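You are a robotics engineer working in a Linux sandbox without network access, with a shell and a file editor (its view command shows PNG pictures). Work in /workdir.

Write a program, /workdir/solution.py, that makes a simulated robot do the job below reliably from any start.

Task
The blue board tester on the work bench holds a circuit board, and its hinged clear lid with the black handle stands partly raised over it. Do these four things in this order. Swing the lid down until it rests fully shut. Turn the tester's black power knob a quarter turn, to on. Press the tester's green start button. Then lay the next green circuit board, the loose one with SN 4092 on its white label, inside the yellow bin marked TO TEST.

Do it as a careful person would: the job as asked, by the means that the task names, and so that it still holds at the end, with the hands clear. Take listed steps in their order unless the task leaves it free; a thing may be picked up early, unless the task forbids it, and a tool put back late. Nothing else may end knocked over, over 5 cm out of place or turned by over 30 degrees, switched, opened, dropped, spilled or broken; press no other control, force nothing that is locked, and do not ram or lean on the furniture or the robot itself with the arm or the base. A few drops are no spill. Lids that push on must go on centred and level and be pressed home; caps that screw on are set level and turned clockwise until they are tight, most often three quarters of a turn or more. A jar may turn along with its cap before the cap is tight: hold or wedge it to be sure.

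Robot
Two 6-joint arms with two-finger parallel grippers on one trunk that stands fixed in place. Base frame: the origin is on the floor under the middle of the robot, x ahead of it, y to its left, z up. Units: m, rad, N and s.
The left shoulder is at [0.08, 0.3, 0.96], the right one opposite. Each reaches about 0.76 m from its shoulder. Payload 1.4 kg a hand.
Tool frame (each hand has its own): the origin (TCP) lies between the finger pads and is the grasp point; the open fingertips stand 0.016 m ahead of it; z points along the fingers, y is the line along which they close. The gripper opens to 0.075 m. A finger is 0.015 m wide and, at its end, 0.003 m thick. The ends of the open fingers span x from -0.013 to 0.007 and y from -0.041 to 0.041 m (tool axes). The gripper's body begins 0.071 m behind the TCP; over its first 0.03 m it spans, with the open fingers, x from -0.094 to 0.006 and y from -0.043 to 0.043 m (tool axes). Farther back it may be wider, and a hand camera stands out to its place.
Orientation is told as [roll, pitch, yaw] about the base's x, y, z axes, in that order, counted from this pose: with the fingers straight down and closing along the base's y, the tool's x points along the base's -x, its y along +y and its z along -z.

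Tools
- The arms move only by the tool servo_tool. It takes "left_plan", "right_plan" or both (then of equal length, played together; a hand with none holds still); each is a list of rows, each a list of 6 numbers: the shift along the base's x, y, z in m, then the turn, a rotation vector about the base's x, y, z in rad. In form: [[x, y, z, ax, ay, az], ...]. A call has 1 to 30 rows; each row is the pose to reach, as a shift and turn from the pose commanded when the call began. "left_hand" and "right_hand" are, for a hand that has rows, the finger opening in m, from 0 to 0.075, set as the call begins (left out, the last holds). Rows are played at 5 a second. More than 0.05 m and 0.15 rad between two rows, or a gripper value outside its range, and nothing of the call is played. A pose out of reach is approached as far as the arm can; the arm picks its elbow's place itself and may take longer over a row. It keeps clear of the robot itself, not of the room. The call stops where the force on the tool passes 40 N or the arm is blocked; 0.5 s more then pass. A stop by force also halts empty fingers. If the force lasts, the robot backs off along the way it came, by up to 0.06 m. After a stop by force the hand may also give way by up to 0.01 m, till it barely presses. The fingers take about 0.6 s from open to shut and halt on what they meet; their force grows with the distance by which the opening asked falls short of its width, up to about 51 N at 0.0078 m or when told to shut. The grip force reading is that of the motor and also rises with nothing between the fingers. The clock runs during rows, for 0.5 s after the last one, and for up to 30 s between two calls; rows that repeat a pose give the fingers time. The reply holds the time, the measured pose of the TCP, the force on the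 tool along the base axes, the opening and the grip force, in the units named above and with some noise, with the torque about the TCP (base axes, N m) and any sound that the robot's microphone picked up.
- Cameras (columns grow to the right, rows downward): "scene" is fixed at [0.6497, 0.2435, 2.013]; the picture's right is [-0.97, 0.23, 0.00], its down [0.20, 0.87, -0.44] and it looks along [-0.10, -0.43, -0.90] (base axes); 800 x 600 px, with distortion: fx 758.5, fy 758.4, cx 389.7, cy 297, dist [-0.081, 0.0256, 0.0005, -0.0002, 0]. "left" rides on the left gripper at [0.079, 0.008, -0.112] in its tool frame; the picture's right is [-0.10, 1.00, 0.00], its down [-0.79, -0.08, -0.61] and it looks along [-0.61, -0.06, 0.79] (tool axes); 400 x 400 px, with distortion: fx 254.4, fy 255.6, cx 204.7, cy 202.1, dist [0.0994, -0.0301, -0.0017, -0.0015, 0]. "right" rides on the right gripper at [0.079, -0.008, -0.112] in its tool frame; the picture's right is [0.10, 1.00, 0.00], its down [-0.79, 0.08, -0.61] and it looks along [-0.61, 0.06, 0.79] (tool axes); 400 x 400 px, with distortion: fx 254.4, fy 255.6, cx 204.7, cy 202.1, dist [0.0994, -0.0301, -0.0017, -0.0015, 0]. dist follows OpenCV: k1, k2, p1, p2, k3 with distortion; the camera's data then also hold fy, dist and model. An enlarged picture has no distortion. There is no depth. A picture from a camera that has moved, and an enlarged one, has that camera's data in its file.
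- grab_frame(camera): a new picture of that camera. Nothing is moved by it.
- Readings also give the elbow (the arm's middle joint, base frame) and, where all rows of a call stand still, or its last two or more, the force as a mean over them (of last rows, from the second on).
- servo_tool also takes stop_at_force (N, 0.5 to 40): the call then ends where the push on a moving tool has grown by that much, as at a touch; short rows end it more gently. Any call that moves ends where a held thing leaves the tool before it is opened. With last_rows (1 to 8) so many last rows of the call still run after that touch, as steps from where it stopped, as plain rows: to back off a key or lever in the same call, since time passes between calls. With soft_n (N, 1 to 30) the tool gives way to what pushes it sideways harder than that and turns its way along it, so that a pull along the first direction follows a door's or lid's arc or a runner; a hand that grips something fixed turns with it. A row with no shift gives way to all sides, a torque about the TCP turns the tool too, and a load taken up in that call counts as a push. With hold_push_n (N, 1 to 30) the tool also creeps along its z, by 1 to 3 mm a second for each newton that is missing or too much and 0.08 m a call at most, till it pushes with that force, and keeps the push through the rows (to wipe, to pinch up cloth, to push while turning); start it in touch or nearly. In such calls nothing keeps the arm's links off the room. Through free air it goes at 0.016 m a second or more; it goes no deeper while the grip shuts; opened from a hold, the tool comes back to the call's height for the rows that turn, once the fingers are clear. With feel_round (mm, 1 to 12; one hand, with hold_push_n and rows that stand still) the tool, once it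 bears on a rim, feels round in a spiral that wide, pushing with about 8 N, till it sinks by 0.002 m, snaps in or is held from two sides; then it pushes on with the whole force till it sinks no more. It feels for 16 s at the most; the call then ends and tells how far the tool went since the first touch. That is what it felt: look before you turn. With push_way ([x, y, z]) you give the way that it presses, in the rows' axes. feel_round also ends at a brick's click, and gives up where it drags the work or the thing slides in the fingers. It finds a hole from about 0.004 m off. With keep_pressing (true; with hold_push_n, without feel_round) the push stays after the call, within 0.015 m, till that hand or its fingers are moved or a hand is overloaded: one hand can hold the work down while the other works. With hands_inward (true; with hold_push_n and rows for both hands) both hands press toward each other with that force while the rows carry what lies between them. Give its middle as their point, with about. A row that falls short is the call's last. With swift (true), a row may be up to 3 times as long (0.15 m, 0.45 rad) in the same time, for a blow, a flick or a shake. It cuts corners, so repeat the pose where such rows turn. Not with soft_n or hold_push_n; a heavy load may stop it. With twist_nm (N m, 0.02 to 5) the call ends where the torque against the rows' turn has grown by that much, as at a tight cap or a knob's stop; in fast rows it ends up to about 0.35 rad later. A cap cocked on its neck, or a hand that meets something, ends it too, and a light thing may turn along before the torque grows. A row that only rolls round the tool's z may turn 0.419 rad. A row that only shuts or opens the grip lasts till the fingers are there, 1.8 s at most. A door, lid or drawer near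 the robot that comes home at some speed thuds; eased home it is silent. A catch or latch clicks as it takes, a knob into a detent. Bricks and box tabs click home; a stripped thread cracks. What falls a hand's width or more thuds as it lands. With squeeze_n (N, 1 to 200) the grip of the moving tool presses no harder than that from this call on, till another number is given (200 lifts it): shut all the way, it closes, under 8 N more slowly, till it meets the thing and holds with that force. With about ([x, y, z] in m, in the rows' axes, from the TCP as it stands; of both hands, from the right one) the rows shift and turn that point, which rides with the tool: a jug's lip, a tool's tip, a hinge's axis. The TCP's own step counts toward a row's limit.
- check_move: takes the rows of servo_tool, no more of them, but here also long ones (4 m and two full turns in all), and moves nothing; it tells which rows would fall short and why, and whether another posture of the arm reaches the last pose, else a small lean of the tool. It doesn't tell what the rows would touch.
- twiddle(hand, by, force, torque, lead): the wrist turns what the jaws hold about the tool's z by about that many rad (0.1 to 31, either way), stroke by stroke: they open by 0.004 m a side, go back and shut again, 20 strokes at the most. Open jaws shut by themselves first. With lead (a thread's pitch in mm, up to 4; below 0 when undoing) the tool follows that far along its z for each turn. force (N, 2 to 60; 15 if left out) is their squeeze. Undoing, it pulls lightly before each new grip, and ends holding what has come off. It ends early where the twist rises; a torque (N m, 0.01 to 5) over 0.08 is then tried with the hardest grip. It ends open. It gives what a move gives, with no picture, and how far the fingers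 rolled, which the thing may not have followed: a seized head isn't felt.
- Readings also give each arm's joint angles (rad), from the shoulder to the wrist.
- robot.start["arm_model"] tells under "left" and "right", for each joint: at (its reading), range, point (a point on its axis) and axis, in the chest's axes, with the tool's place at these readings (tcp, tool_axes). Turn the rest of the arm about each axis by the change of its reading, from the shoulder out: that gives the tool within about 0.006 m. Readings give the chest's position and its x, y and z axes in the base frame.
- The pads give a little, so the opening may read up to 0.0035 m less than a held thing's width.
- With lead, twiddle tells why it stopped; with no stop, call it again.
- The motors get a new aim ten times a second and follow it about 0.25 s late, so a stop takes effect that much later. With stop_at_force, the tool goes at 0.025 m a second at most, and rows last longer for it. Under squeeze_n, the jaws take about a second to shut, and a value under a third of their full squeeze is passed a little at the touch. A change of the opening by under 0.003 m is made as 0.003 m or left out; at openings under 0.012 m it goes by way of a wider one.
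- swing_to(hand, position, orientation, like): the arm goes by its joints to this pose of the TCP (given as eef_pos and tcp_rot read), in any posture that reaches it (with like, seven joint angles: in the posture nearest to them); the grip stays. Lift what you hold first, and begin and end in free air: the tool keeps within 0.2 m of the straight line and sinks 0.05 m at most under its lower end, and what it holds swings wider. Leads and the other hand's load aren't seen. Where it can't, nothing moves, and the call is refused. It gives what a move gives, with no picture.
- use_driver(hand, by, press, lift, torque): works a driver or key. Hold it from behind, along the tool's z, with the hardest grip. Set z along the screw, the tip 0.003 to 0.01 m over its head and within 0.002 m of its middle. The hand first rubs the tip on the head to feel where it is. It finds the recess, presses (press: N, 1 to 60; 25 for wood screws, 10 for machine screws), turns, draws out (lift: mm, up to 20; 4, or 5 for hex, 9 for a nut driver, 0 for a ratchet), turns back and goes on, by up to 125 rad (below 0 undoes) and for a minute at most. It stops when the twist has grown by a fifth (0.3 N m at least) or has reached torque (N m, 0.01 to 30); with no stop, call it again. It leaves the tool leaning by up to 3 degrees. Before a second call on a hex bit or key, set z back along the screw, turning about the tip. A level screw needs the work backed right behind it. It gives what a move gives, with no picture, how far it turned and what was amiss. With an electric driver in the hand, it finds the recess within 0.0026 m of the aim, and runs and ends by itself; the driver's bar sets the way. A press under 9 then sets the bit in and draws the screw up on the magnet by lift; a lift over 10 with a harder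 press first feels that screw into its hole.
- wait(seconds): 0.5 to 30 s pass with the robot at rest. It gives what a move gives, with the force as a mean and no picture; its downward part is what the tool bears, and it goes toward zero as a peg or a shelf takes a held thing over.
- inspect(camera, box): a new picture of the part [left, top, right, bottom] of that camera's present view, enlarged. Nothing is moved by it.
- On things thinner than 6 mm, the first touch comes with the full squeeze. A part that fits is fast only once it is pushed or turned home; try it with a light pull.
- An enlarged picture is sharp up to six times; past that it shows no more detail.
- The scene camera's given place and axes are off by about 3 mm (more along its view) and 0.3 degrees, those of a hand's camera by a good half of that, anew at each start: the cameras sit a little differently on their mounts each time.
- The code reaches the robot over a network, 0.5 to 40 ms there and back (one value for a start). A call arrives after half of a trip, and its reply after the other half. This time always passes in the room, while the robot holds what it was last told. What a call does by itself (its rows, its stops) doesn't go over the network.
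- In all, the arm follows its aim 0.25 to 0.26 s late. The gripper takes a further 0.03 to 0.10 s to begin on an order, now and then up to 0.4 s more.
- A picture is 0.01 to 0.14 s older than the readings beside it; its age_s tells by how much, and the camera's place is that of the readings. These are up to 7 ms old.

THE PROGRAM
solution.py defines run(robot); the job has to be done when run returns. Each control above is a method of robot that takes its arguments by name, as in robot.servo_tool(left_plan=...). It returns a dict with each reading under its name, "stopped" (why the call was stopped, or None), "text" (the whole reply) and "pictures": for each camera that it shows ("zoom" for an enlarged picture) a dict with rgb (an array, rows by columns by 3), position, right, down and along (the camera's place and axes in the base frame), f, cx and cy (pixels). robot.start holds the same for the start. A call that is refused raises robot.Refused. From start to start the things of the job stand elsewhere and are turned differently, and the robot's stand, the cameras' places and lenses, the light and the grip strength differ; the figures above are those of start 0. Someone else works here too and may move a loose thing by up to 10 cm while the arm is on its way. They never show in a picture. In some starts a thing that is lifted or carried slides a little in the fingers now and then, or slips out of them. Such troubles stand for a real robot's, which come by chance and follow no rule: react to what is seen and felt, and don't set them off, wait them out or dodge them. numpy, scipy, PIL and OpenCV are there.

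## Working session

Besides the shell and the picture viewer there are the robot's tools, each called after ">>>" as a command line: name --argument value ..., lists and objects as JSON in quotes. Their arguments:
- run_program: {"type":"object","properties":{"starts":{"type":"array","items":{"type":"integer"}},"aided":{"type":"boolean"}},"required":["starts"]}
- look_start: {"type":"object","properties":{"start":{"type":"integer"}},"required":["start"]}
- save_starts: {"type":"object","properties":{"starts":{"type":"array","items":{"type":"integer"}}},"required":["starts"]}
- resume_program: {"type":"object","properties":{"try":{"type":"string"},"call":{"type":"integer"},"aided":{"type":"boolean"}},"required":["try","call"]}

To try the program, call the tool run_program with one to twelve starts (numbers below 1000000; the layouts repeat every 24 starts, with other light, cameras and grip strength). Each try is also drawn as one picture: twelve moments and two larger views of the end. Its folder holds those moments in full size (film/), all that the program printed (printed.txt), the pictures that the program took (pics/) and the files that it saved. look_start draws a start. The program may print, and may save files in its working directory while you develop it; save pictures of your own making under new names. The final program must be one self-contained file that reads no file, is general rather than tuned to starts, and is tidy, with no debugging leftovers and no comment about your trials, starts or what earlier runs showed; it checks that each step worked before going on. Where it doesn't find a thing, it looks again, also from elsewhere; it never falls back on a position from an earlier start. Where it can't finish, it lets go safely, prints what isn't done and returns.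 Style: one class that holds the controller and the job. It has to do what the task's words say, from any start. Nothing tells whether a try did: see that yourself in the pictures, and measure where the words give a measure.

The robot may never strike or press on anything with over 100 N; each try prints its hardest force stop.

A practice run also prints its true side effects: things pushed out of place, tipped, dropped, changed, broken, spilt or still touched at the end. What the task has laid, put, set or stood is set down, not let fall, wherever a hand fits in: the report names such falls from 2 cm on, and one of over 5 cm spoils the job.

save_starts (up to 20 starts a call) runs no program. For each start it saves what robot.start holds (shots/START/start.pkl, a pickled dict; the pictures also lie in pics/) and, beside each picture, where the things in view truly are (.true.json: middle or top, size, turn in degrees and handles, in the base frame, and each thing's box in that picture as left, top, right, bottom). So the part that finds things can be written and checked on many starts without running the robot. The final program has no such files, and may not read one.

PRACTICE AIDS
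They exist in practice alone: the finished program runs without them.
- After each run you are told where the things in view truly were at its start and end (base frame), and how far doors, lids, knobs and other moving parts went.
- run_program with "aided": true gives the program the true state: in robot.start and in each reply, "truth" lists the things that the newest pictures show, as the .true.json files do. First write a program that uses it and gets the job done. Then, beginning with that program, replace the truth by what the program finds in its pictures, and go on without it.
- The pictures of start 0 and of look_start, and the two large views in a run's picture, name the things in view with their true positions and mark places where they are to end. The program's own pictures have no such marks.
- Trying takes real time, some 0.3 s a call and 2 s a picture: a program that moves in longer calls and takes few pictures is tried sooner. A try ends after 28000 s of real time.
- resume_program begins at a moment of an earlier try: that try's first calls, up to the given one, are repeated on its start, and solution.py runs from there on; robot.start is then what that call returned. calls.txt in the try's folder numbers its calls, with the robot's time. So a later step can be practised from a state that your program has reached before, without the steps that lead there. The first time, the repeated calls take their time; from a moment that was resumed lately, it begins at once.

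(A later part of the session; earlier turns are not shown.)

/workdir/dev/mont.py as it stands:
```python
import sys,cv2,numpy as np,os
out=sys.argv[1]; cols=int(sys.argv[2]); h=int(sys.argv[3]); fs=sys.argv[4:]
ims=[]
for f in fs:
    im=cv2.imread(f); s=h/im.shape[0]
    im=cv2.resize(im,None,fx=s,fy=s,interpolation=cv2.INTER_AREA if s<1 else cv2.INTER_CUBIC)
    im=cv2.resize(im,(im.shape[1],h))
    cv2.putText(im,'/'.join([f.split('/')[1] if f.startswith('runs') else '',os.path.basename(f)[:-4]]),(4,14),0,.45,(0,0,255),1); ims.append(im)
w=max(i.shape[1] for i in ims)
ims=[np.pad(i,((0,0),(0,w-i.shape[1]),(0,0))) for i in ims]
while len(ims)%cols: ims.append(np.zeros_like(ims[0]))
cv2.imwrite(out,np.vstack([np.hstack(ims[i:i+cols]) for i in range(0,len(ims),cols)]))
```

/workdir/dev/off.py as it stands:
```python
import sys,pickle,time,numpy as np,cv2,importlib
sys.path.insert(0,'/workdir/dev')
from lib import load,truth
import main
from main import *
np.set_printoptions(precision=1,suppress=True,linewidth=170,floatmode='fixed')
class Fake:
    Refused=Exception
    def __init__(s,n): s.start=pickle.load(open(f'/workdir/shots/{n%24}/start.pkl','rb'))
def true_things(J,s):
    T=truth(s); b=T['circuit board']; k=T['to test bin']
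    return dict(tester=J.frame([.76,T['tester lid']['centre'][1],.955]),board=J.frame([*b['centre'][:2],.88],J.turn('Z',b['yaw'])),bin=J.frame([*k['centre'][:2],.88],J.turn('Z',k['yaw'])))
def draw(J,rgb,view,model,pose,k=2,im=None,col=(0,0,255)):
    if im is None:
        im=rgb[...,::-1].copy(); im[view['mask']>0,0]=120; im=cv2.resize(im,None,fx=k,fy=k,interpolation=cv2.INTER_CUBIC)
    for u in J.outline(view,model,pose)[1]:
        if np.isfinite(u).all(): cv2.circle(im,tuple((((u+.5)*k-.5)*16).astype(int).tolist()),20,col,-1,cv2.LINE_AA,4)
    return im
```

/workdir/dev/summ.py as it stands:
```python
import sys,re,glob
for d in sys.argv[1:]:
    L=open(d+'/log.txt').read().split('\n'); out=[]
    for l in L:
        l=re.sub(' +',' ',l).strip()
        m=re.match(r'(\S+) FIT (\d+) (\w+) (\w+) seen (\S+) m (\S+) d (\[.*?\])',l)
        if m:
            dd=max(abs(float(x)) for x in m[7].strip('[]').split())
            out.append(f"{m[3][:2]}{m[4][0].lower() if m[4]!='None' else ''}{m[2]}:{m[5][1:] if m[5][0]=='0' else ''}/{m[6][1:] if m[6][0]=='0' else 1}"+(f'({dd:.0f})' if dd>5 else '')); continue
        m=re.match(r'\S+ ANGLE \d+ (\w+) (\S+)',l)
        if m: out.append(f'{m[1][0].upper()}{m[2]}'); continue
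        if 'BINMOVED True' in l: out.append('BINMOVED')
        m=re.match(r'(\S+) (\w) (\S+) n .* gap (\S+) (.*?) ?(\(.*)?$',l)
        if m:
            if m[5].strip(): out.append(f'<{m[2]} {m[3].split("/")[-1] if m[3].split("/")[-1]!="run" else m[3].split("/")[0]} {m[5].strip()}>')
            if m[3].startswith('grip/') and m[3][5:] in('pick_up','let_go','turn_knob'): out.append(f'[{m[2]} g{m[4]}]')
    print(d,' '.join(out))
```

```bash
cd /workdir; grep -v "FIT\|ERROR\|ANGLE\|DISPLAY" runs/010_start1/log.txt | cut -c1-125 | sed 's/  */ /g' | head -90
```

```text
 1.6 l line/lift n 5 p [298.8 242.0 992.0] err [-0.4 -0.0 2.0] r0.4 F [-4 1 -5] gap 75.0 (35.0, 0.0, -0.0, [0.473, 0.0
 3.1 r line/lift n 5 p [ 294.2 -378.3 991.6] err [0.6 0.5 1.6] r0.1 F [-1 1 -3] gap 75.0 (35.0, 0.0, -0.0, [0.473, 0.0
 5.6 l transit/park n 10 p [ 211.7 486.1 1018.8] err [-2.8 2.2 -0.3] r0.7 F [0 2 2] gap 75.0 (35.0, 0.0, -0.0, [0.473,
 8.9 r transit/park n 10 p [ 214.8 -482.7 1017.7] err [ 0.3 1.2 -1.4] r0.5 F [ 3 -3 2] gap 75.0 (35.0, 0.0, -0.0, [0.4
 13.7 l grip/shut_lid n 6 p [ 212.0 485.6 1018.6] err [-2.5 1.7 -0.5] r0.6 F [1 0 0] gap 0.0 (35.0, 0.0, -0.0, [0.473, 
 17.2 l transit/stand_by n 15 p [ 501.1 204.2 1073.3] err [ 2.3 -0.4 -0.1] r0.6 F [-1 0 0] gap 0.0 (35.0, 0.0, -0.0, [
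 19.8 l transit/shut_lid n 9 p [ 708.9 162.9 1169.9] err [ 0.5 -1.3 0.3] r0.4 F [-7 1 -1] gap 0.0 (35.0, 0.0, -0.0, [0
 21.0 l line/shut_lid n 3 p [ 775.6 146.9 1179.2] err [-0.7 0.6 1.2] r0.2 F [-12 4 -3] gap 0.0 (35.0, 0.0, -0.0, [0
 26.9 l shut_lid/run n 27 p [ 730.4 141.3 1054.6] err [ 2.8 -2.8 17.0] r3.0 F [ 8 -2 4] gap 0.0 click (-0.0, 0.0, -0.0, 
 28.0 l line/shut_lid n 3 p [ 726.8 141.3 1090.1] err [-0.8 -2.8 2.5] r0.7 F [-9 3 -4] gap 0.0 (-0.0, 0.0, -0.0, [0.47
 29.4 l line/shut_lid n 4 p [ 654.5 163.8 1114.0] err [-0.4 0.5 -0.9] r0.5 F [ 9 -2 4] gap 0.0 (-0.0, 0.0, -0.0, [0.47
 31.1 l transit/stand_by n 6 p [ 497.3 207.2 1070.1] err [-1.5 2.5 -3.3] r0.7 F [ 4 -1 2] gap 0.0 (-0.0, 0.0, -0.0, [0
 33.7 l grip/turn_knob n 6 p [ 496.1 205.4 1068.7] err [-2.1 2.6 -4.8] r0.8 F [ 3 -1 2] gap 29.9 (-0.0, 0.0, -0.0, [0.
 36.0 l transit/come_down n 8 p [ 640.8 55.4 1042.4] err [-0.3 -1.9 -3.2] r0.3 F [-9 5 -3] gap 29.9 (-0.0, 0.0, -0.0, 
 36.9 l line/come_down n 2 p [ 640.6 56.0 1028.8] err [-0.6 -1.2 -6.8] r0.8 F [ 9 -5 3] gap 29.9 (-0.0, 0.0, -0.0, [0.
 38.0 l line/come_down n 2 p [ 640.6 57.4 1025.9] err [-0.6 0.2 -5.8] r0.7 F [ 4 -2 1] gap 29.9 (-0.0, 0.0, -0.0, [0.
 39.0 l line/settle n 2 p [ 640.8 57.3 1044.6] err [-0.4 0.1 12.9] r1.2 F [-3 3 -1] gap 29.9 (-0.0, 0.0, -0.0, [0.473
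 39.9 l line/settle n 2 p [ 641.1 56.8 1015.7] err [ -0.1 -0.4 -16.0] r1.3 F [ 9 -5 2] gap 29.9 (-0.0, 0.0, -0.0, [0.
 40.8 l line/settle n 2 p [ 641.0 57.0 1054.0] err [-0.2 -0.2 22.3] r2.0 F [-9 5 -3] gap 29.9 (-0.0, 0.0, -0.0, [0.473
 41.8 l line/settle n 2 p [ 641.9 56.5 1011.6] err [ 0.7 -0.7 -20.1] r1.0 F [ 4 -1 1] gap 29.9 (-0.0, 0.0, -0.0, [0.
 42.7 l line/come_down n 2 p [641.4 56.7 995.0] err [ 0.2 -0.5 -15.7] r0.5 F [ 8 -4 2] gap 29.9 (-0.0, 0.0, -0.0, [0.
 43.9 l line/come_down n 2 p [641.3 56.8 989.7] err [ 0.1 -0.4 -17.0] r0.7 F [ 8 -3 2] gap 29.9 (-0.0, 0.0, -0.0, [0.
 44.8 l line/settle n 2 p [ 641.1 56.9 1007.6] err [-0.1 -0.3 0.9] r0.2 F [-4 3 -4] gap 29.9 (-0.0, 0.0, -0.0, [0.473
 45.9 l line/come_down n 3 p [641.4 56.9 986.5] err [ 0.2 -0.3 0.8] r0.3 F [ 8 -3 2] gap 29.9 (-0.0, 0.8, -0.0, [0.473
 48.5 l grip/turn_knob n 6 p [640.9 53.2 986.3] err [-0.3 -4.0 0.6] r0.6 F [ 2 -1 -1] gap 19.8 (-0.0, 0.6, -0.0, [0.473
 53.6 l turn_knob/run n 23 p [636.8 61.9 989.4] err [-6.6 -0.1 1.8] r2.9 F [-5 2 1] gap 26.2 (-0.0, 63.8, -0.0, [0.47
 54.9 l turn_knob/run n 4 p [636.1 63.5 989.2] err [-7.8 1.0 1.7] r2.9 F [-4 1 0] gap 26.4 (-0.0, 71.6, -0.0, [0.473
 56.2 l turn_knob/run n 4 p [636.7 64.9 988.8] err [-7.8 1.9 1.3] r3.1 F [-13 4 -2] gap 26.4 (-0.0, 79.5, -0.0, [0.
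 57.6 l turn_knob/run n 4 p [636.6 66.0 988.7] err [-8.6 2.6 1.1] r3.2 F [-10 3 0] gap 26.4 click (-0.0, 86.9, -0.0
 59.3 l grip/turn_knob n 6 p [637.3 64.5 987.9] err [-7.9 1.1 0.3] r2.9 F [-9 3 -1] gap 27.9 (-0.0, 88.9, -0.0, [0.47
 60.4 l line/lift n 3 p [ 645.3 63.3 1043.2] err [ 0.1 -0.1 5.6] r0.9 F [-9 3 -3] gap 27.7 (-0.0, 89.8, -0.0, [0.473,
 63.8 l transit/stand_by n 14 p [ 498.7 207.3 1074.2] err [-0.0 2.7 0.8] r0.4 F [ 4 -1 2] gap 27.7 (-0.0, 89.8, -0.0,
 66.2 l grip/press_start n 6 p [ 496.0 202.8 1076.8] err [-0.0 2.8 0.6] r0.5 F [ 3 -2 1] gap 0.0 (-0.0, 89.8, -0.0, [
 70.2 l transit/come_down n 17 p [ 640.0 240.5 1054.0] err [1.6 1.5 5.5] r0.5 F [ 2 -1 2] gap 0.0 (-0.0, 89.8, -0.0, [0
 71.1 l line/come_down n 2 p [ 639.3 240.0 1036.5] err [ 0.9 1.0 -2.0] r0.9 F [ 9 -1 3] gap 0.0 (-0.0, 89.8, -0.0, [0.
 72.3 l line/come_down n 2 p [ 639.5 239.9 1033.1] err [ 1.1 0.9 -1.4] r0.9 F [8 0 2] gap 0.0 (-0.0, 89.8, -0.0, [0.473
 73.3 l line/come_down n 2 p [ 639.2 240.0 1006.1] err [ 0.8 1.0 -2.4] r0.9 F [ 7 -1 2] gap 0.0 (-0.0, 89.8, -0.0, [0.
 74.4 l line/come_down n 2 p [ 638.0 242.6 1003.9] err [-0.4 3.6 -0.6] r0.8 F [-1 0 -2] gap 0.0 (-0.0, 89.8, -0.0, [0.
 75.3 l line/settle n 2 p [ 638.2 240.9 1003.8] err [-0.2 1.9 -0.7] r0.8 F [ 0 1 -1] gap 0.0 (-0.0, 89.8, -0.0, [0.473
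 76.3 l line/settle n 2 p [ 638.1 240.5 1004.3] err [-0.3 1.5 -0.2] r0.8 F [-2 0 -3] gap 0.0 (-0.0, 89.8, -0.0, [0.473
 77.2 l line/come_down n 2 p [638.8 240.0 993.2] err [ 0.4 1.0 -0.3] r0.9 F [6 0 1] gap 0.0 (-0.0, 89.8, -0.0, [0.473, 0
 78.3 l line/press_start n 3 p [642.4 240.1 987.5] err [ 4.0 1.1 14.0] r1.5 F [7 1 5] gap 0.0 (-0.0, 89.8, 0.001, [0.473
 79.3 l line/press_start n 2 p [644.0 239.7 986.6] err [ 5.6 0.7 23.1] r2.9 F [3 2 4] gap 0.0 click (-0.0, 89.8, 0.0013, 
 80.6 l line/press_start n 4 p [ 641.8 239.6 1055.5] err [3.4 0.6 8.0] r0.8 F [-3 1 0] gap 0.0 (-0.0, 89.8, -0.0, [0.4
 84.5 l transit/stand_by n 17 p [ 499.0 201.2 1075.7] err [ 0.2 -3.5 2.3] r0.5 F [ 4 -1 2] gap 0.0 (-0.0, 89.8, -0.0, 
 88.6 l transit/park n 15 p [ 214.5 482.8 1021.9] err [ 0.0 -1.1 2.8] r0.5 F [ 1 -1 -2] gap 0.0 (-0.0, 89.8, -0.0, [0.4
 93.3 r grip/pick_up n 6 p [ 214.0 -482.5 1018.4] err [-0.5 1.4 -0.7] r0.8 F [0 0 0] gap 40.0 (-0.0, 89.8, -0.0, [0.473,
 98.5 r transit/pick_up n 23 p [ 401.8 102.3 1010.1] err [0.1 2.3 1.6] r0.6 F [-1 -1 -1] gap 40.0 (-0.0, 89.8, -0.0, [0.
 99.8 r line/pick_up n 3 p [450.3 116.6 975.2] err [1.6 1.0 2.1] r0.5 F [-5 -7 -2] gap 40.0 (-0.0, 89.8, -0.0, [0.473, 0.
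 100.9 r line/pick_up n 3 p [448.2 113.7 934.8] err [-0.5 -1.9 -3.3] r0.4 F [-2 -2 2] gap 40.0 (-0.0, 89.8, -0.0, [0.473,
 102.2 r line/pick_up n 3 p [447.3 113.2 916.6] err [-1.3 -2.4 -3.6] r0.7 F [-1 1 1] gap 40.0 (-0.0, 89.8, -0.0, [0.473,
 103.1 r line/settle n 2 p [448.7 114.5 914.7] err [ 0.1 -1.1 -5.5] r0.9 F [-4 -5 -1] gap 40.0 (-0.0, 89.8, -0.0, [0.473, 
 104.1 r line/settle n 2 p [448.9 116.1 920.3] err [0.3 0.5 0.1] r0.7 F [-4 -5 -2] gap 40.0 (-0.0, 89.8, -0.0, [0.473, 0.0
 105.0 r line/pick_up n 2 p [449.4 116.8 912.4] err [0.8 1.2 4.2] r0.5 F [0 0 1] gap 40.0 (-0.0, 89.8, -0.0, [0.473, 0.091
 108.1 r grip/pick_up n 6 p [449.2 116.9 909.0] err [0.6 1.3 0.8] r0.6 F [-1 -4 1] gap 16.1 (-0.0, 89.8, -0.0, [0.474, 0.
 109.9 r line/pick_up n 6 p [450.3 117.4 995.2] err [1.7 1.8 7.0] r0.5 F [-4 -5 -3] gap 16.1 (-0.0, 89.8, -0.0, [0.476, 0.
 113.1 r transit/put_down n 12 p [ 429.3 -207.5 1004.3] err [-3.1 0.6 3.6] r0.9 F [2 0 3] gap 15.8 (-0.0, 89.8, -0.0, [0
 113.1 BINMOVED False
 114.8 r transit/put_down n 2 p [ 431.5 -207.3 998.0] err [-0.9 0.8 2.3] r0.6 F [-2 0 -1] gap 15.8 (-0.0, 89.8, -0.0, 
 116.9 r line/put_down n 8 p [ 432.8 -206.3 916.0] err [0.4 1.8 5.3] r0.3 F [0 0 3] gap 15.8 (-0.0, 89.8, -0.0, [0.465, -
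 118.8 r grip/let_go n 6 p [ 432.1 -205.6 914.0] err [-0.3 2.5 3.3] r0.3 F [ 0 -1 2] gap 31.9 (-0.0, 89.8, -0.0, [0.46
 120.1 r line/lift n 4 p [ 434.2 -205.3 1011.6] err [1.8 2.8 5.9] r0.3 F [-2 0 -2] gap 31.9 (-0.0, 89.8, -0.0, [0.466, -0
 124.9 r transit/park n 21 p [ 211.3 -481.7 1018.4] err [-3.2 2.2 -0.7] r0.7 F [ 1 -1 1] gap 31.9 (-0.0, 89.8, -0.0, [0.
```

```bash
cd /workdir; tail -45 solution.py; cat runs/011_start17/printed.txt | cut -c1-170 | head -60; head -c 1500 runs/010_start1/calls.txt
```

```text
                return
            hand = self.pick_up()
            if hand:
                self.put_down(hand)
        raise RuntimeError("the board doesn't get into the bin")

    # ----------------------------------------------------------------- the job

    def look_around(self):
        for hand in HANDS:
            self.lift(hand, max(0.0, self.bench + 0.11 - self.goal(hand)[2, 3]))
        self.find("tester")
        self.find("bin")
        self.read_tester()

    def run(self):
        steps = {"shutting the lid": self.shut_lid, "turning the power knob": self.turn_knob,
                 "pressing start": self.press_start, "laying the board in the bin": self.move_board}
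        try:
            self.look_around()
            for name, step in list(steps.items()):
                step()
                del steps[name]
        except (RuntimeError, self.robot.Refused) as trouble:
            print(f"Stopped: {trouble}. Not done: {', '.join(steps)}.")


def run(robot):
    TesterJob(robot).run()

def run(robot):
    np.set_printoptions(precision=1, suppress=True, linewidth=200, floatmode='fixed')
    J=TesterJob(robot); h='right'; J.lift(h,.1); J.park(h)
    A=J.frame([.495,-.265,1.06],J.turn('ZY',4,-60)@FINGERS_DOWN); B=J.frame([.643,-.337,1.036],J.turn('Y',-54)@FINGERS_DOWN)
    def rep(tag,n=3):
        o=[]
        for i in range(n):
            o.append('%.1f %s'%(J.now['time'],(J.measured_joints(h)-J.joints[h])*1e3)); J.now=robot.wait(seconds=.5)
        print(tag,'lag',J.lag[h]*1e3,*o,sep='\n   ')
    J.transit(h,A); rep('A')
    for height in (0,.2):
        share=np.linspace(0,1,40)[:,None]
        J.follow(h,J.joints[h]+share*(J.inverse(h,B)[0]-J.joints[h])+height*np.sqrt(share*(1-share))*[0,-2,0,0,0,0]); rep('B%.1f'%height)
        J.line(h,J.raised(B,-.01)); rep('down',2)
        J.transit(h,A); rep('A',2)
A
   lag
   [  5.0  13.0  14.0 -10.0  10.0   7.0]
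   8.0 [ 3.5 11.5  6.4 -6.3  7.2  5.0]
   9.1 [ 3.5 11.5  8.4 -6.3  9.2  5.0]
   10.1 [ 3.5 11.5  8.4 -6.3  9.2  5.0]
B0.0
   lag
   [ -5.0  13.0 -14.0  10.0 -10.0  -7.0]
   13.1 [ -1.6   3.1 -11.7  11.0  -6.5  -3.0]
   14.1 [ -1.6   3.1 -11.7  11.0  -6.5  -3.0]
   15.1 [ -1.6   3.1 -11.7  11.0  -6.5  -3.0]
down
   lag
   [ -5.0 -13.0  14.0 -10.0 -10.0  -7.0]
   17.1 [-1.6  5.4 -1.0  3.0 -6.5 -1.0]
   18.1 [-1.6  5.4  1.0  3.0 -6.5 -1.0]
A
   lag
   [  5.0 -13.0  14.0 -10.0  10.0   7.0]
   20.9 [ 0.5 -0.5 -2.6 -2.3  5.2  2.0]
   21.9 [ 0.5 -0.5 -2.6 -2.3  5.2  2.0]
B0.2
   lag
   [ -5.0  13.0 -14.0  10.0 -10.0  -7.0]
   25.5 [-0.6  0.1 -6.7  9.0 -3.5 -3.0]
   26.6 [-0.6  0.1 -6.7  9.0 -3.5 -3.0]
   27.6 [-0.6  0.1 -6.7  9.0 -3.5 -3.0]
down
   lag
   [ -5.0 -13.0  14.0 -10.0 -10.0  -7.0]
   29.6 [-0.6 -0.6 10.0 -2.0 -4.5 -3.0]
   30.6 [-0.6 -0.6 10.0 -2.0 -4.5 -3.0]
A
   lag
   [  5.0 -13.0  14.0 -10.0  10.0   7.0]
   33.4 [ 2.5 -3.5  4.4 -6.3  7.2  3.0]
   34.4 [ 2.5 -3.5  4.4 -4.3  7.2  3.0]
1 1.6 s servo_tool
2 3.1 s servo_tool
3 5.6 s servo_tool
4 6.4 s swing_to
5 8.9 s servo_tool
6 9.6 s swing_to
7 9.6 s grab_frame
8 10.1 s inspect
9 10.4 s grab_frame
10 10.6 s inspect
11 10.8 s inspect
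12 11.0 s inspect
13 13.7 s servo_tool
14 17.2 s servo_tool
15 17.2 s grab_frame
16 19.8 s servo_tool
17 21.0 s servo_tool
18 26.9 s servo_tool
19 28.0 s servo_tool
20 29.4 s servo_tool
21 31.1 s servo_tool
22 31.1 s grab_frame
23 31.4 s inspect
24 31.5 s inspect
25 33.7 s servo_tool
26 36.0 s servo_tool
27 36.9 s servo_tool
28 36.9 s grab_frame
29 38.0 s servo_tool
30 39.0 s servo_tool
31 39.9 s servo_tool
32 40.8 s servo_tool
33 41.8 s servo_tool
34 42.7 s servo_tool
35 42.7 s grab_frame
36 43.9 s servo_tool
37 44.8 s servo_tool
38 45.9 s servo_tool
39 48.5 s servo_tool
40 53.6 s servo_tool
41 54.9 s servo_tool
42 56.2 s servo_tool
43 57.6 s servo_tool
44 59.3 s servo_tool
45 60.4 s servo_tool
46 63.8 s servo_tool
47 63.8 s grab_frame
48 64.1 s inspect
49 64.2 s inspect
50 66.2 s servo_tool
51 70.2 s servo_tool
52 71.1 s servo_tool
53 71.2 s grab_frame
54 72.3 s servo_tool
55 73.3 s servo_tool
56 73.3 s grab_frame
57 74.4 s servo_tool
58 75.3 s servo_tool
59 76.3 s servo_tool
60 77.2 s servo_tool
61 78.3 s servo_tool
62 79.3 s servo_tool
63 80.6 s servo_tool
64 84.5 s servo_tool
65 84.6 s grab_frame
66 84.8 s inspect
67 85.0 s inspect
68 88.6 s servo_tool
69 89.4 s swing_to
70 89.4 s grab_frame
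71 89.7 s inspect
72 89.8 s grab_frame
73 90.2 s inspect
74 93.3 s servo_tool
75 9
```

```bash
cd /workdir; diff <(sed -n 1,968p runs/010_start1/solution.py) dev/main.py | head -40; grep -n "def settle" -A10 runs/010_start1/solution.py; grep -n "def line" -A8 runs/010_start1/solution.py
```

```text
334:    def settle(self, hand, pose, tolerance=0.002):
335-        """Shift the command until the soft arm has truly come to the pose. Only in free air."""
336-        for _ in range(4):
337-            miss = (pose - self.tool(hand))[:3, 3]
338-            if np.linalg.norm(miss) < tolerance:
339-                break
340-            self.sag[hand] = np.clip(self.sag[hand] + 0.8 * miss, -0.02, 0.02)
341-            self.line(hand, pose, lead=0)
342-
343-    def grip(self, hand, gap, squeeze=200):
344-        self.play(hand, np.array([self.command[hand]] * 6),
312:    def line(self, hand, pose, pace=1.0, lead=6.0):
313-        """Move the tool straight to a pose."""
314-        start, share = self.goal(hand), np.linspace(0, 1, 9)[1:, None]
315-        twist = Rotation.from_matrix(pose[:3, :3] @ start[:3, :3].T).as_rotvec()
316-        poses = self.frame(start[:3, 3] + share * (pose - start)[:3, 3],
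317-                           Rotation.from_rotvec(share * twist).as_matrix() @ start[:3, :3])
318-        return self.follow(hand, self.inverse(hand, poses)[0], pace, lead)
319-
320-    def transit(self, hand, pose):
```

```bash
cd /workdir; cat > solution.py <<'EOF'
import numpy as np, time
np.set_printoptions(precision=1, suppress=True, linewidth=200, floatmode='fixed')
def run(robot):
    r=robot.start; h='left'
    q0=np.array(r[h+'_joint angles']); p0=np.array(r[h+'_eef_pos']); print(q0*1e3, p0*1e3)
    def rep(tag,r): print('%-8s %.2f'%(tag,r['time']),(np.array(r[h+'_eef_pos'])-p0)*1e3,((np.array(r[h+'_joint angles'])-q0)*1e3)[[0,1,3,4,5,6]].round().astype(int),np.array(r[h+'_contact_force']).round().astype(int))
    rep('wait',robot.wait(seconds=.5))
    c=robot.check_move(left_plan=[[0,0,0,0,0,0]]); print(list(c.keys()))
    cmd=0
    for n,dz in ((1,4.6),(1,-10.3),(1,12.8),(1,-17.8),(5,10),(5,10),(5,-10),(5,-10),(5,-10),(5,10),(5,5),(5,5),(5,5),(5,-5),(5,-5),(5,-5),(5,-5)):
        cmd+=dz
        rows=[[0,0,dz*1e-3*(i+1)/n,0,0,0] for i in range(n)]
        rep('%d %+.1f'%(n,cmd),robot.servo_tool(left_plan=rows+rows[-1:]))
        if n==1 or abs(dz)==10: rep('  wait',robot.wait(seconds=.5))
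EOF
```

```text
(no output)
```

>>> resume_program --try "010_start1" --call 29

```text
start 1: the program ran to its end; ended at 75 s after 29 calls; force stops 0; side effects: none; picture: runs/012_start1/film.png
truly, at the start (base frame, m): tester lid middle [0.812, 0.15, 1.056], turned to 35.0 degrees (shut 0.0, open 100.0); tester power switch middle [0.647, 0.06, 0.966], turned to 0.0 degrees (shut 0.0, open 90.0); green start button middle [0.645, 0.24, 0.961], slid to -0.0 (shut 0.0, open 0.004); circuit board middle [0.473, 0.091, 0.887], turned 18.0 degrees; test bin top [0.446, -0.207, 0.884], turned -22.0 degrees; to test bin middle [0.446, -0.207, 0.91], turned -22.0 degrees; circuit board middle [0.668, -0.422, 0.918], turned -180.0 degrees; circuit board middle [0.668, -0.31, 0.918], turned 180.0 degrees; circuit board middle [0.668, -0.534, 0.918], turned -180.0 degrees; circuit board middle [0.668, -0.198, 0.918], turned 179.0 degrees
truly, at the end (base frame, m): tester lid middle [0.793, 0.15, 0.998], turned to -0.0 degrees (shut 0.0, open 100.0); green start button middle [0.645, 0.24, 0.961], slid to -0.0 (shut 0.0, open 0.004); circuit board middle [0.473, 0.091, 0.887], turned 18.0 degrees; test bin top [0.446, -0.207, 0.884], turned -22.0 degrees; circuit board middle [0.79, 0.15, 0.968], turned 180.0 degrees; circuit board middle [0.668, -0.198, 0.918], turned 179.0 degrees; circuit board middle [0.741, -0.198, 0.918], turned -179.0 degrees; white near button middle [0.394, -0.73, 0.904], slid to -0.0 (shut 0.0, open 0.004); to test bin middle [0.446, -0.207, 0.91], turned -22.0 degrees; black far button middle [0.394, -0.78, 0.904], slid to -0.0 (shut 0.0, open 0.004); circuit board middle [0.889, -0.198, 0.918], turned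 180.0 degrees; circuit board middle [0.668, -0.31, 0.918], turned 180.0 degrees; drive switch middle [0.495, -0.735, 0.909], turned to 0.0 degrees (shut 0.0, open 90.0); circuit board middle [0.741, -0.31, 0.918], turned 180.0 degrees; circuit board middle [0.815, -0.31, 0.918], turned 180.0 degrees; board tester cord middle [0.98, 0.322, 0.895]
truly, parts that move: tester lid turns from 0 (shut) to 100 (open) degrees: 35 at the start, -0 to 35 on the way, -0 at the end; tester power switch turns from 0 (shut) to 90 (open) degrees: 0 at the start, 0 to 0 on the way, 0 at the end; green start button slides from 0 (shut) to 4 (open) mm: -0 at the start, -0 to -0 on the way, -0 at the end; white near button slides from 0 (shut) to 4 (open) mm: -0 at the start, -0 to -0 on the way, -0 at the end; black far button slides from 0 (shut) to 4 (open) mm: -0 at the start, -0 to -0 on the way, -0 at the end; drive switch turns from 0 (shut) to 90 (open) degrees: 0 at the start, 0 to 0 on the way, 0 at the end
[ 476.0  918.0    0.0  564.0  756.0 1946.0  305.0] [ 638.7   56.4 1023.6]
wait     39.00 [0.0 0.0 0.1] [0 0 0 0 0 0] [ 4 -1  1]
['stopped', 'text', 'every row is in reach', 'pictures']
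1 +4.6   40.00 [ 0.1 -0.3 15.2] [  0  -3 -37  17   0   0] [-4  2 -2]
  wait   41.00 [ 0.1 -0.3 15.3] [  0  -3 -37  15   0   0] [-4  2 -2]
1 -5.7   41.90 [-0.1 -0.1 -7.9] [  0 -14  57 -37   0   0] [ 8 -4  3]
  wait   42.90 [-0.1 -0.1 -7.9] [  0 -14  57 -37   0   0] [ 8 -4  2]
1 +7.1   43.80 [-0.2 -0.8 30.0] [  0  -7 -75  33   0   0] [-7  4 -3]
  wait   44.90 [-0.2 -0.8 30.0] [  0  -7 -77  33   0   0] [-7  4 -3]
1 -10.7  45.80 [ -0.5  -0.6 -17.2] [  0 -19  99 -65   0   0] [10 -5  2]
  wait   46.80 [ -0.5  -0.6 -17.2] [  0 -19  99 -65   0   0] [10 -5  2]
5 -0.7   48.50 [-0.2 -1.0  7.6] [  2 -23  28 -25   0   0] [-3  2 -3]
  wait   49.50 [-0.2 -1.0  7.6] [  2 -23  28 -25   0   0] [-4  2 -3]
5 +9.3   51.30 [-0.7 -1.1 24.6] [   2   16 -108   61    0    0] [-5  4 -3]
  wait   52.30 [-0.7 -1.1 24.6] [   2   16 -110   61    0    0] [-5  4 -2]
5 -0.7   54.00 [ 0.1 -1.3  0.0] [ 2  4 -4  0  0  0] [ 8 -4  3]
  wait   55.00 [ 0.1 -1.3  0.1] [ 2  4 -4  0  0  0] [ 8 -4  2]
5 -10.7  56.70 [ -0.3  -1.2 -10.5] [  2 -30 103 -72   0   0] [ 8 -5  3]
  wait   57.80 [ -0.3  -1.2 -10.5] [  2 -30 103 -72   0   0] [ 7 -6  2]
5 -20.7  59.50 [ -0.6  -1.4 -20.8] [   2  -52  185 -133    0    0] [ 9 -6  2]
  wait   60.50 [ -0.5  -1.2 -21.0] [   2  -52  185 -133    0    0] [ 6 -3  2]
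5 -10.7  62.20 [-0.5 -1.4  3.2] [  2 -56 111 -86   0   0] [-6  3 -3]
  wait   63.20 [-0.5 -1.5  3.2] [  2 -56 111 -86   0   0] [-6  4 -2]
5 -5.7   65.00 [-1.0 -1.2  7.1] [  2 -49  84 -63   0   0] [-7  3 -2]
5 -0.7   66.70 [-1.0 -1.2 14.6] [  2 -33  24 -23   0   0] [-8  4 -3]
5 +4.3   68.40 [-0.7 -1.3 19.8] [  2  -9 -40  17   0   0] [-6  4 -3]
5 -0.7   70.10 [-1.0 -0.9  2.0] [ 2 -3  3 -2  0  0] [ 3 -2  1]
5 -5.7   71.80 [ 0.1 -1.5 -5.8] [  2 -14  52 -37   0   0] [ 8 -4  2]
5 -10.7  73.60 [-0.1 -1.4 -9.7] [  2 -28  97 -68   0   2] [ 7 -3  2]
5 -15.7  75.30 [ -0.5  -1.6 -15.7] [   2  -40  141 -100    0    2] [ 7 -5  2]
```

```bash
cd /workdir; for s in 11 22 3; do echo == $s; grep -v "FIT\|ERROR\|ANGLE\|DISPLAY" runs/010_start$s/log.txt | sed 's/  */ /g' | grep -A14 "grip/press_start" | sed 's/, \[0.*//' | cut -c1-220 | tail -10; done; cat runs/010_start11/printed.txt; ls runs/010_start11/*.jpg | tail -5
```

```text
== 11
 77.5 r line/settle n 2 p [ 628.9 -13.2 1024.7] err [ 1.0 0.1 -3.6] r0.8 F [4 2 2] gap 0.0 (0.0, 90.0, -0.0
 78.4 r line/settle n 2 p [ 628.5 -12.4 1024.7] err [ 0.6 0.9 -3.6] r0.8 F [3 2 1] gap 0.0 (0.0, 90.0, -0.0
 79.4 r line/settle n 2 p [ 628.5 -12.7 1024.5] err [ 0.6 0.6 -3.8] r0.7 F [1 0 0] gap 0.0 (0.0, 90.0, -0.0
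 80.6 r line/come_down n 3 p [625.3 -15.3 994.6] err [-2.6 -2.0 -7.7] r0.6 F [-8 -4 -1] gap 0.0 (0.0, 90.0, -0.0
 81.7 r line/come_down n 2 p [624.6 -12.5 994.1] err [-3.2 0.8 -4.2] r0.6 F [1 0 3] gap 0.0 (0.0, 90.0, -0.0
 82.7 r line/settle n 2 p [625.0 -13.3 991.8] err [-2.8 -0.0 -6.5] r0.9 F [-6 -4 0] gap 0.0 (0.0, 90.0, -0.0
 83.6 r line/settle n 2 p [627.4 -12.7 997.7] err [-0.4 0.6 -0.6] r0.6 F [0 0 0] gap 0.0 (0.0, 90.0, -0.0
 84.5 r line/come_down n 2 p [628.1 -12.1 994.0] err [0.3 1.2 6.7] r0.4 F [0 0 2] gap 0.0 (0.0, 90.0, -0.0
 85.5 r line/press_start n 3 p [627.7 -11.8 983.8] err [ 1.1 -0.2 6.4] r0.1 F [-2 -1 2] gap 0.0 click stopped in row 3 (right hand): the force on the tool passed its limit at 40 N (the readings are from after the stop); 
 86.7 r line/press_start n 3 p [627.9 -12.4 987.9] err [ 0.1 0.9 -53.4] r5.4 F [ 1 -1 -11] gap 0.0 (0.0, 90.0, -0.0
== 22
 79.0 r line/settle n 2 p [ 630.1 -163.2 1011.2] err [ -1.0 -0.1 -20.7] r1.2 F [7 3 2] gap 0.0 (-0.0, 89.4, -0.0
 79.9 r line/settle n 2 p [ 632.4 -162.6 1053.1] err [ 1.3 0.5 21.2] r2.2 F [-6 -2 -2] gap 0.0 (-0.0, 89.4, -0.0
 80.9 r line/settle n 2 p [ 630.4 -162.9 1007.3] err [ -0.7 0.2 -24.6] r1.6 F [10 4 3] gap 0.0 (-0.0, 89.4, -0.0
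 81.8 r line/come_down n 2 p [ 631.2 -162.0 990.0] err [ 0.1 1.1 -15.9] r0.6 F [7 3 2] gap 0.0 (-0.0, 89.4, -0.0
 83.1 r line/come_down n 2 p [ 630.4 -164.0 986.0] err [ -0.7 -0.8 -15.9] r0.6 F [6 2 3] gap 0.0 (-0.0, 89.4, -0.0
 84.0 r line/settle n 2 p [ 632.0 -163.5 996.3] err [ 0.9 -0.3 -5.6] r0.5 F [-8 -3 -3] gap 0.0 (-0.0, 89.4, -0.0
 85.0 r line/settle n 2 p [ 632.0 -163.3 1001.3] err [ 0.9 -0.1 -0.6] r0.4 F [-7 -2 -2] gap 0.0 (-0.0, 89.4, -0.0
 86.2 r line/come_down n 3 p [ 630.7 -164.3 990.1] err [-0.4 -1.1 -0.8] r1.1 F [8 2 1] gap 0.0 (-0.0, 89.4, -0.0
 87.3 r line/press_start n 3 p [ 633.0 -163.6 983.9] err [ 1.9 -0.4 13.0] r1.1 F [7 3 4] gap 0.0 (-0.0, 89.4, 0.0002
 88.3 r line/press_start n 2 p [ 635.7 -163.5 980.7] err [ 4.6 -0.3 19.8] r2.1 F [7 2 5] gap 0.0 click, click (-0.0, 89.4, 0.003
== 3
 78.8 r line/settle n 2 p [ 633.0 -161.7 1028.4] err [-0.5 0.8 3.7] r0.3 F [4 2 2] gap 0.0 (0.0, 89.9, -0.0
 79.8 r line/settle n 2 p [ 633.1 -162.2 1024.6] err [-0.4 0.3 -0.1] r0.3 F [4 0 1] gap 0.0 (0.0, 89.9, -0.0
 80.7 r line/come_down n 2 p [ 633.4 -161.7 997.0] err [-0.1 0.8 -1.7] r0.4 F [5 2 2] gap 0.0 (0.0, 89.9, -0.0
 81.9 r line/come_down n 2 p [ 632.6 -162.2 991.8] err [-0.8 0.3 -3.0] r0.7 F [4 1 1] gap 0.0 (0.0, 89.9, -0.0
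 82.8 r line/settle n 2 p [ 632.7 -162.2 991.9] err [-0.7 0.3 -2.9] r0.7 F [ 0 0 -1] gap 0.0 (0.0, 89.9, -0.0
 83.8 r line/settle n 2 p [ 633.4 -162.3 994.1] err [-0.0 0.2 -0.7] r0.6 F [-1 0 -2] gap 0.0 (0.0, 89.9, -0.0
 84.9 r line/come_down n 3 p [ 634.9 -161.8 990.7] err [1.5 0.7 6.9] r0.5 F [-1 -1 1] gap 0.0 (0.0, 89.9, -0.0
 86.0 r line/press_start n 3 p [ 636.1 -161.8 973.3] err [2.7 0.7 9.5] r0.6 F [0 0 5] gap 0.0 click (0.0, 89.9, 0.0033
 87.4 r line/press_start n 4 p [ 638.0 -161.5 1040.1] err [4.6 1.0 2.3] r0.4 F [-1 -1 -2] gap 0.0 (0.0, 89.9, -0.0
 91.3 r transit/stand_by n 17 p [ 490.9 -269.5 1069.4] err [0.8 0.3 3.9] r0.4 F [3 0 2] gap 0.0 (0.0, 89.9, -0.0
Stopped: the arm was blocked on its way. Not done: pressing start, laying the board in the bin.
sim 88 s real 139 s
runs/010_start11/fit_11_tester.jpg
runs/010_start11/fit_12_lid.jpg
runs/010_start11/fit_13_pointer.jpg
runs/010_start11/fit_14_tester.jpg
runs/010_start11/fit_15_tester.jpg
```

```bash
cd /workdir; python3 dev/mont.py dev/m.png 2 520 runs/010_start11/fit_15_tester.jpg runs/010_start3/fit_15_tester.jpg; grep "FIT\|ERROR" runs/010_start11/log.txt | tail -6 | sed 's/  */ /g'; ls runs/010_start11/film; grep "press_start" runs/010_start11/log.txt | tail -2 | cut -c100-520
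```

```text
 67.3 FIT 11 tester right seen 1.00 m 0.86 d [-1.0 2.5 -0.8] [-0.4 0.3 0.3] at [753.3 -95.0 958.5] 0.5
 67.3 ERROR True [-9.4 2.0 11.9] [-1.1 -1.6 -0.3]
 74.5 FIT 14 tester right seen 0.47 m 0.87 d [ 2.1 -0.5 0.9] [-0.2 0.1 0.1] at [757.4 -98.4 962.1] 0.3
 74.5 ERROR True [-11.5 2.5 11.0] [-0.9 -1.7 -0.4]
 80.6 FIT 15 tester right seen 0.36 m 0.85 d [ 0.1 -0.0 -1.9] [-0.3 -0.3 -0.3] at [755.1 -98.9 960.4] -0.2
 80.6 ERROR True [-11.7 2.5 12.8] [-0.6 -1.4 -0.1]
00_0s.png
01_6s.png
02_10s.png
03_17s.png
04_34s.png
05_39s.png
06_50s.png
07_56s.png
08_67s.png
09_74s.png
10_85s.png
11_88s.png
click stopped in row 3 (right hand): the force on the tool passed its limit at 40 N (the readings are from after the stop); the commanded pose is now the measured one  (0.0, 90.0, 0.0, [0.517, 0.13, 0.887], -165.0, 0)
p 0.0    (0.0, 90.0, -0.0, [0.517, 0.13, 0.887], -165.0, 0)
```

View /workdir/dev/m.png

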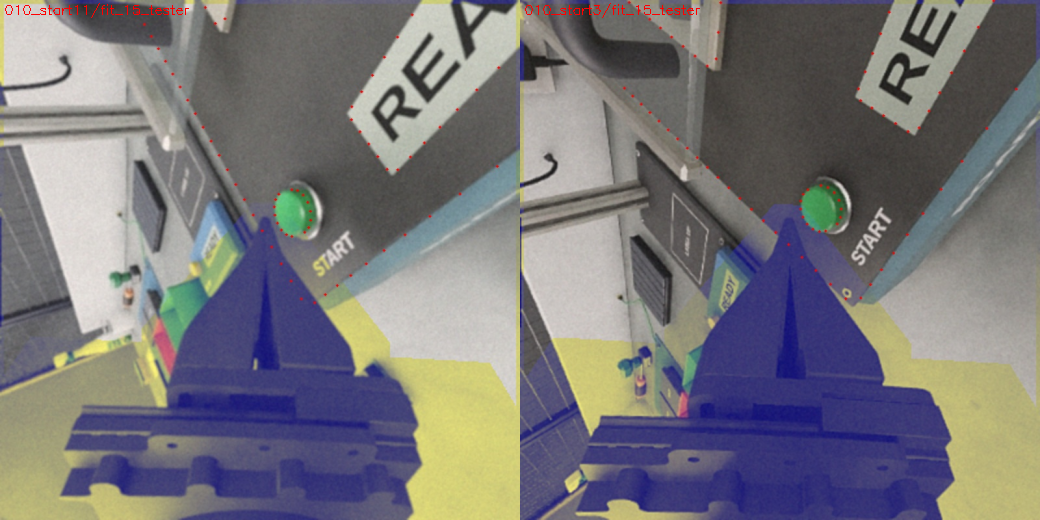

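```bash
cd /workdir; python3 dev/summ.py runs/010_start* | cut -c1-700; python3 dev/mont.py dev/m.png 3 400 runs/010_start{1,11,22}/fit_11_tester.jpg; cat dev/p1.py
```

```text
runs/010_start1 te1:/.97(8) bi2:/1 L34.5 P2.0 tel5:/.82 <l shut_lid click> tel6:/.80 L-1.0 P2.0 [l g29.9] tel9:.54/.89 tel10:.43/.78 [l g19.8] <l turn_knob click> [l g27.9] tel11:/.79 L-1.0 P89.0 tel14:.47/.59 tel15:.40/.73 <l press_start click> tel16:/.81 L-1.0 P89.0 bi19:/.98 bo20:.86/.83 [r g40.0] bor21:.85/.74 bor22:.78/.67 [r g16.1] bor23:.61/.63(6) bor24:.62/.52 [r g31.9] bi25:/.98 bo26:.86/.78
runs/010_start11 te1:/.95(6) bi2:/.98(5) L34.5 P-1.0 ter5:.99/.85(12) <r shut_lid click> ter6:/.88 L1.0 P-1.0 [r g30.1] ter9:.62/.91 ter10:.59/.84 [r g9.1] <r turn_knob click> [r g28.3] ter11:/.86 L1.0 P92.0 ter14:.47/.87 ter15:.36/.85 <r press_start click stopped in row 3> <r stand_by stopped in row 4>
runs/010_start15 te1:/.96 bi2:/.74(6) L35.0 P6.0 ter5:/.82(13) <r shut_lid click> ter6:/.80 L4.0 P6.0 ter9:/.81 L4.5 P6.0 ter12:/.82 L4.0 P6.0 ter15:/.82 L4.5 P6.0
runs/010_start17 te1:/.95 bi2:/.87(6) L34.5 P9.0 ter5:/.80(11) <r shut_lid click> ter6:/.82 L0.0 P9.0 [r g29.9] ter9:.40/.86 ter10:.42/.76 [r g21.3] [r g28.1] ter11:/.82(7) L-0.5 P10.0 [r g31.2] ter14:.52/.36(11) ter15:.40/.76(7) [r g28.1] [r g27.8] ter16:/.82(6) L0.0 P9.0 [r g28.3] ter19:.36/.89(8) ter20:.41/.75 [r g28.1] [r g28.1] ter21:/.81 L0.0 P10.0 [r g28.1] ter24:.29/.86(13) ter25:.61/.34(13) [r g22.6] [r g27.6] ter26:/.34(7) ter27:/.84(8) L-0.5 P10.0
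runs/010_start22 te1:/.81(6) bi2:/.81 L35.0 P11.0 ter5:/.82 <r shut_lid click> ter6:/.83 L0.5 P11.0 [r g30.0] ter9:.49/.86(5) ter10:.43/.73 [r g11.0] <r turn_knob click> [r g28.2] ter11:/.78 L0.5 P91.0 ter14:.44/.91 ter15:.38/.95 <r press_start click, click> ter16:/.86 L0.5 P91.0 bi19:/.80 bo20:.78/.86 [r g57.2] bor21:.86/.83 bor22:.81/.80 [r g34.0] bor23:.35/.61 bor24:.35/.53 [r g49.2] bi25:/.81 bo26:.78/.90
runs/010_start3 te1:/.79 bi2:/1(5) L35.0 P12.0 ter5:/.82 <r shut_lid click> ter6:/.82 L-0.5 P12.0 [r g30.0] ter9:.45/.85 ter10:.43/.75 [r g9.6] <r turn_knob click stopped in row 3> [r g28.0] ter11:/.86 L-0.5 P89.0 ter14:.51/.85 ter15:.40/.90 <r press_start click> ter16:/.83 L-0.5 P89.0 bi19:/.96(5) bo20:.86/.94 [r g57.4] bor21:.42/.89(5) bor22:.60/.26(13) bi23:/.98(5) bo24:.86/.93 [r g40.4] bor25:.78/.85 bor26:.66/.87 [r g16.6] bor27:.58/.90 bor28:.60/.82 [r g31.6] bi29:/.98(5) bo30:.86/.84
from off import *
for s in (3,0,2,11,1):
    J=TesterJob(Fake(s)); J.things=true_things(J,s); J.lid_angle=35; t0=time.time(); out=f'{s:2d} {J.things["tester"][1,3]:.2f}'
    for hand in HANDS: J.error[hand][2,3]=-.006
    for nm,f in(('lid',J.lid_paths),('knob',J.knob_paths),('btn',J.button_paths)):
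        best=[]
        for h in HANDS:
            p,pen=f(h); c=J.cost(h,p).max(1)+pen; best.append((c.min(),h,c.argmin()))
        c,h,i=min(best); 
        o=dict(lid=J.options((95, 100, 105, 110), (70, 80, 90), (-35, 0, 35),(24,18,12)),knob=J.options((40, 47, 54), (-10, 5, 20, 35), (0, 10, 20, 27, 31, 35)),btn=J.options((25, 35, 45, 55, 62), (-90, 90)))[nm][:,i]
        out+=f' | {nm} {h[0]} {c:.1f} {o.astype(int)}'; J.lid_angle=0
    print(out,'%.1fs'%(time.time()-t0))
```

View /workdir/dev/m.png

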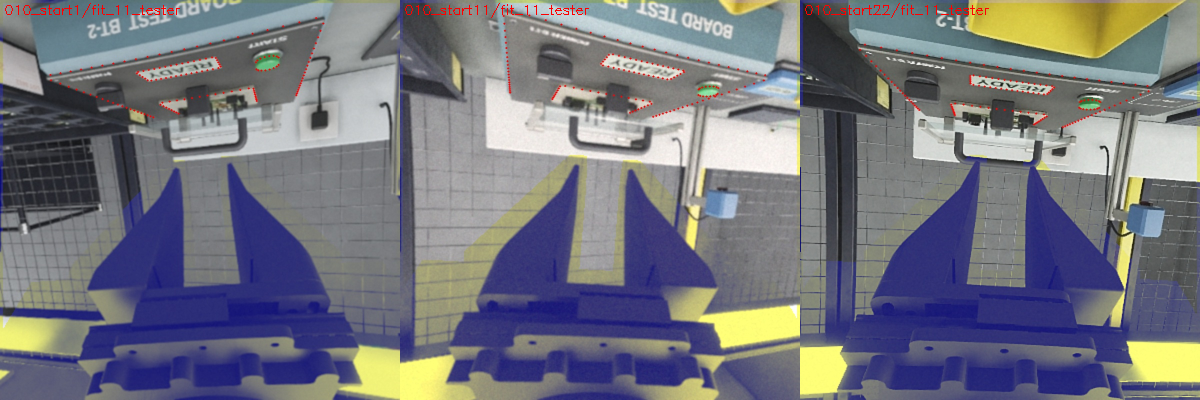

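```bash
cd /workdir; python3 dev/mont.py dev/m.png 3 400 runs/010_start{1,11,22}/fit_09_tester.jpg runs/010_start{1,11,22}/fit_10_tester.jpg
```

```text
(no output)
```

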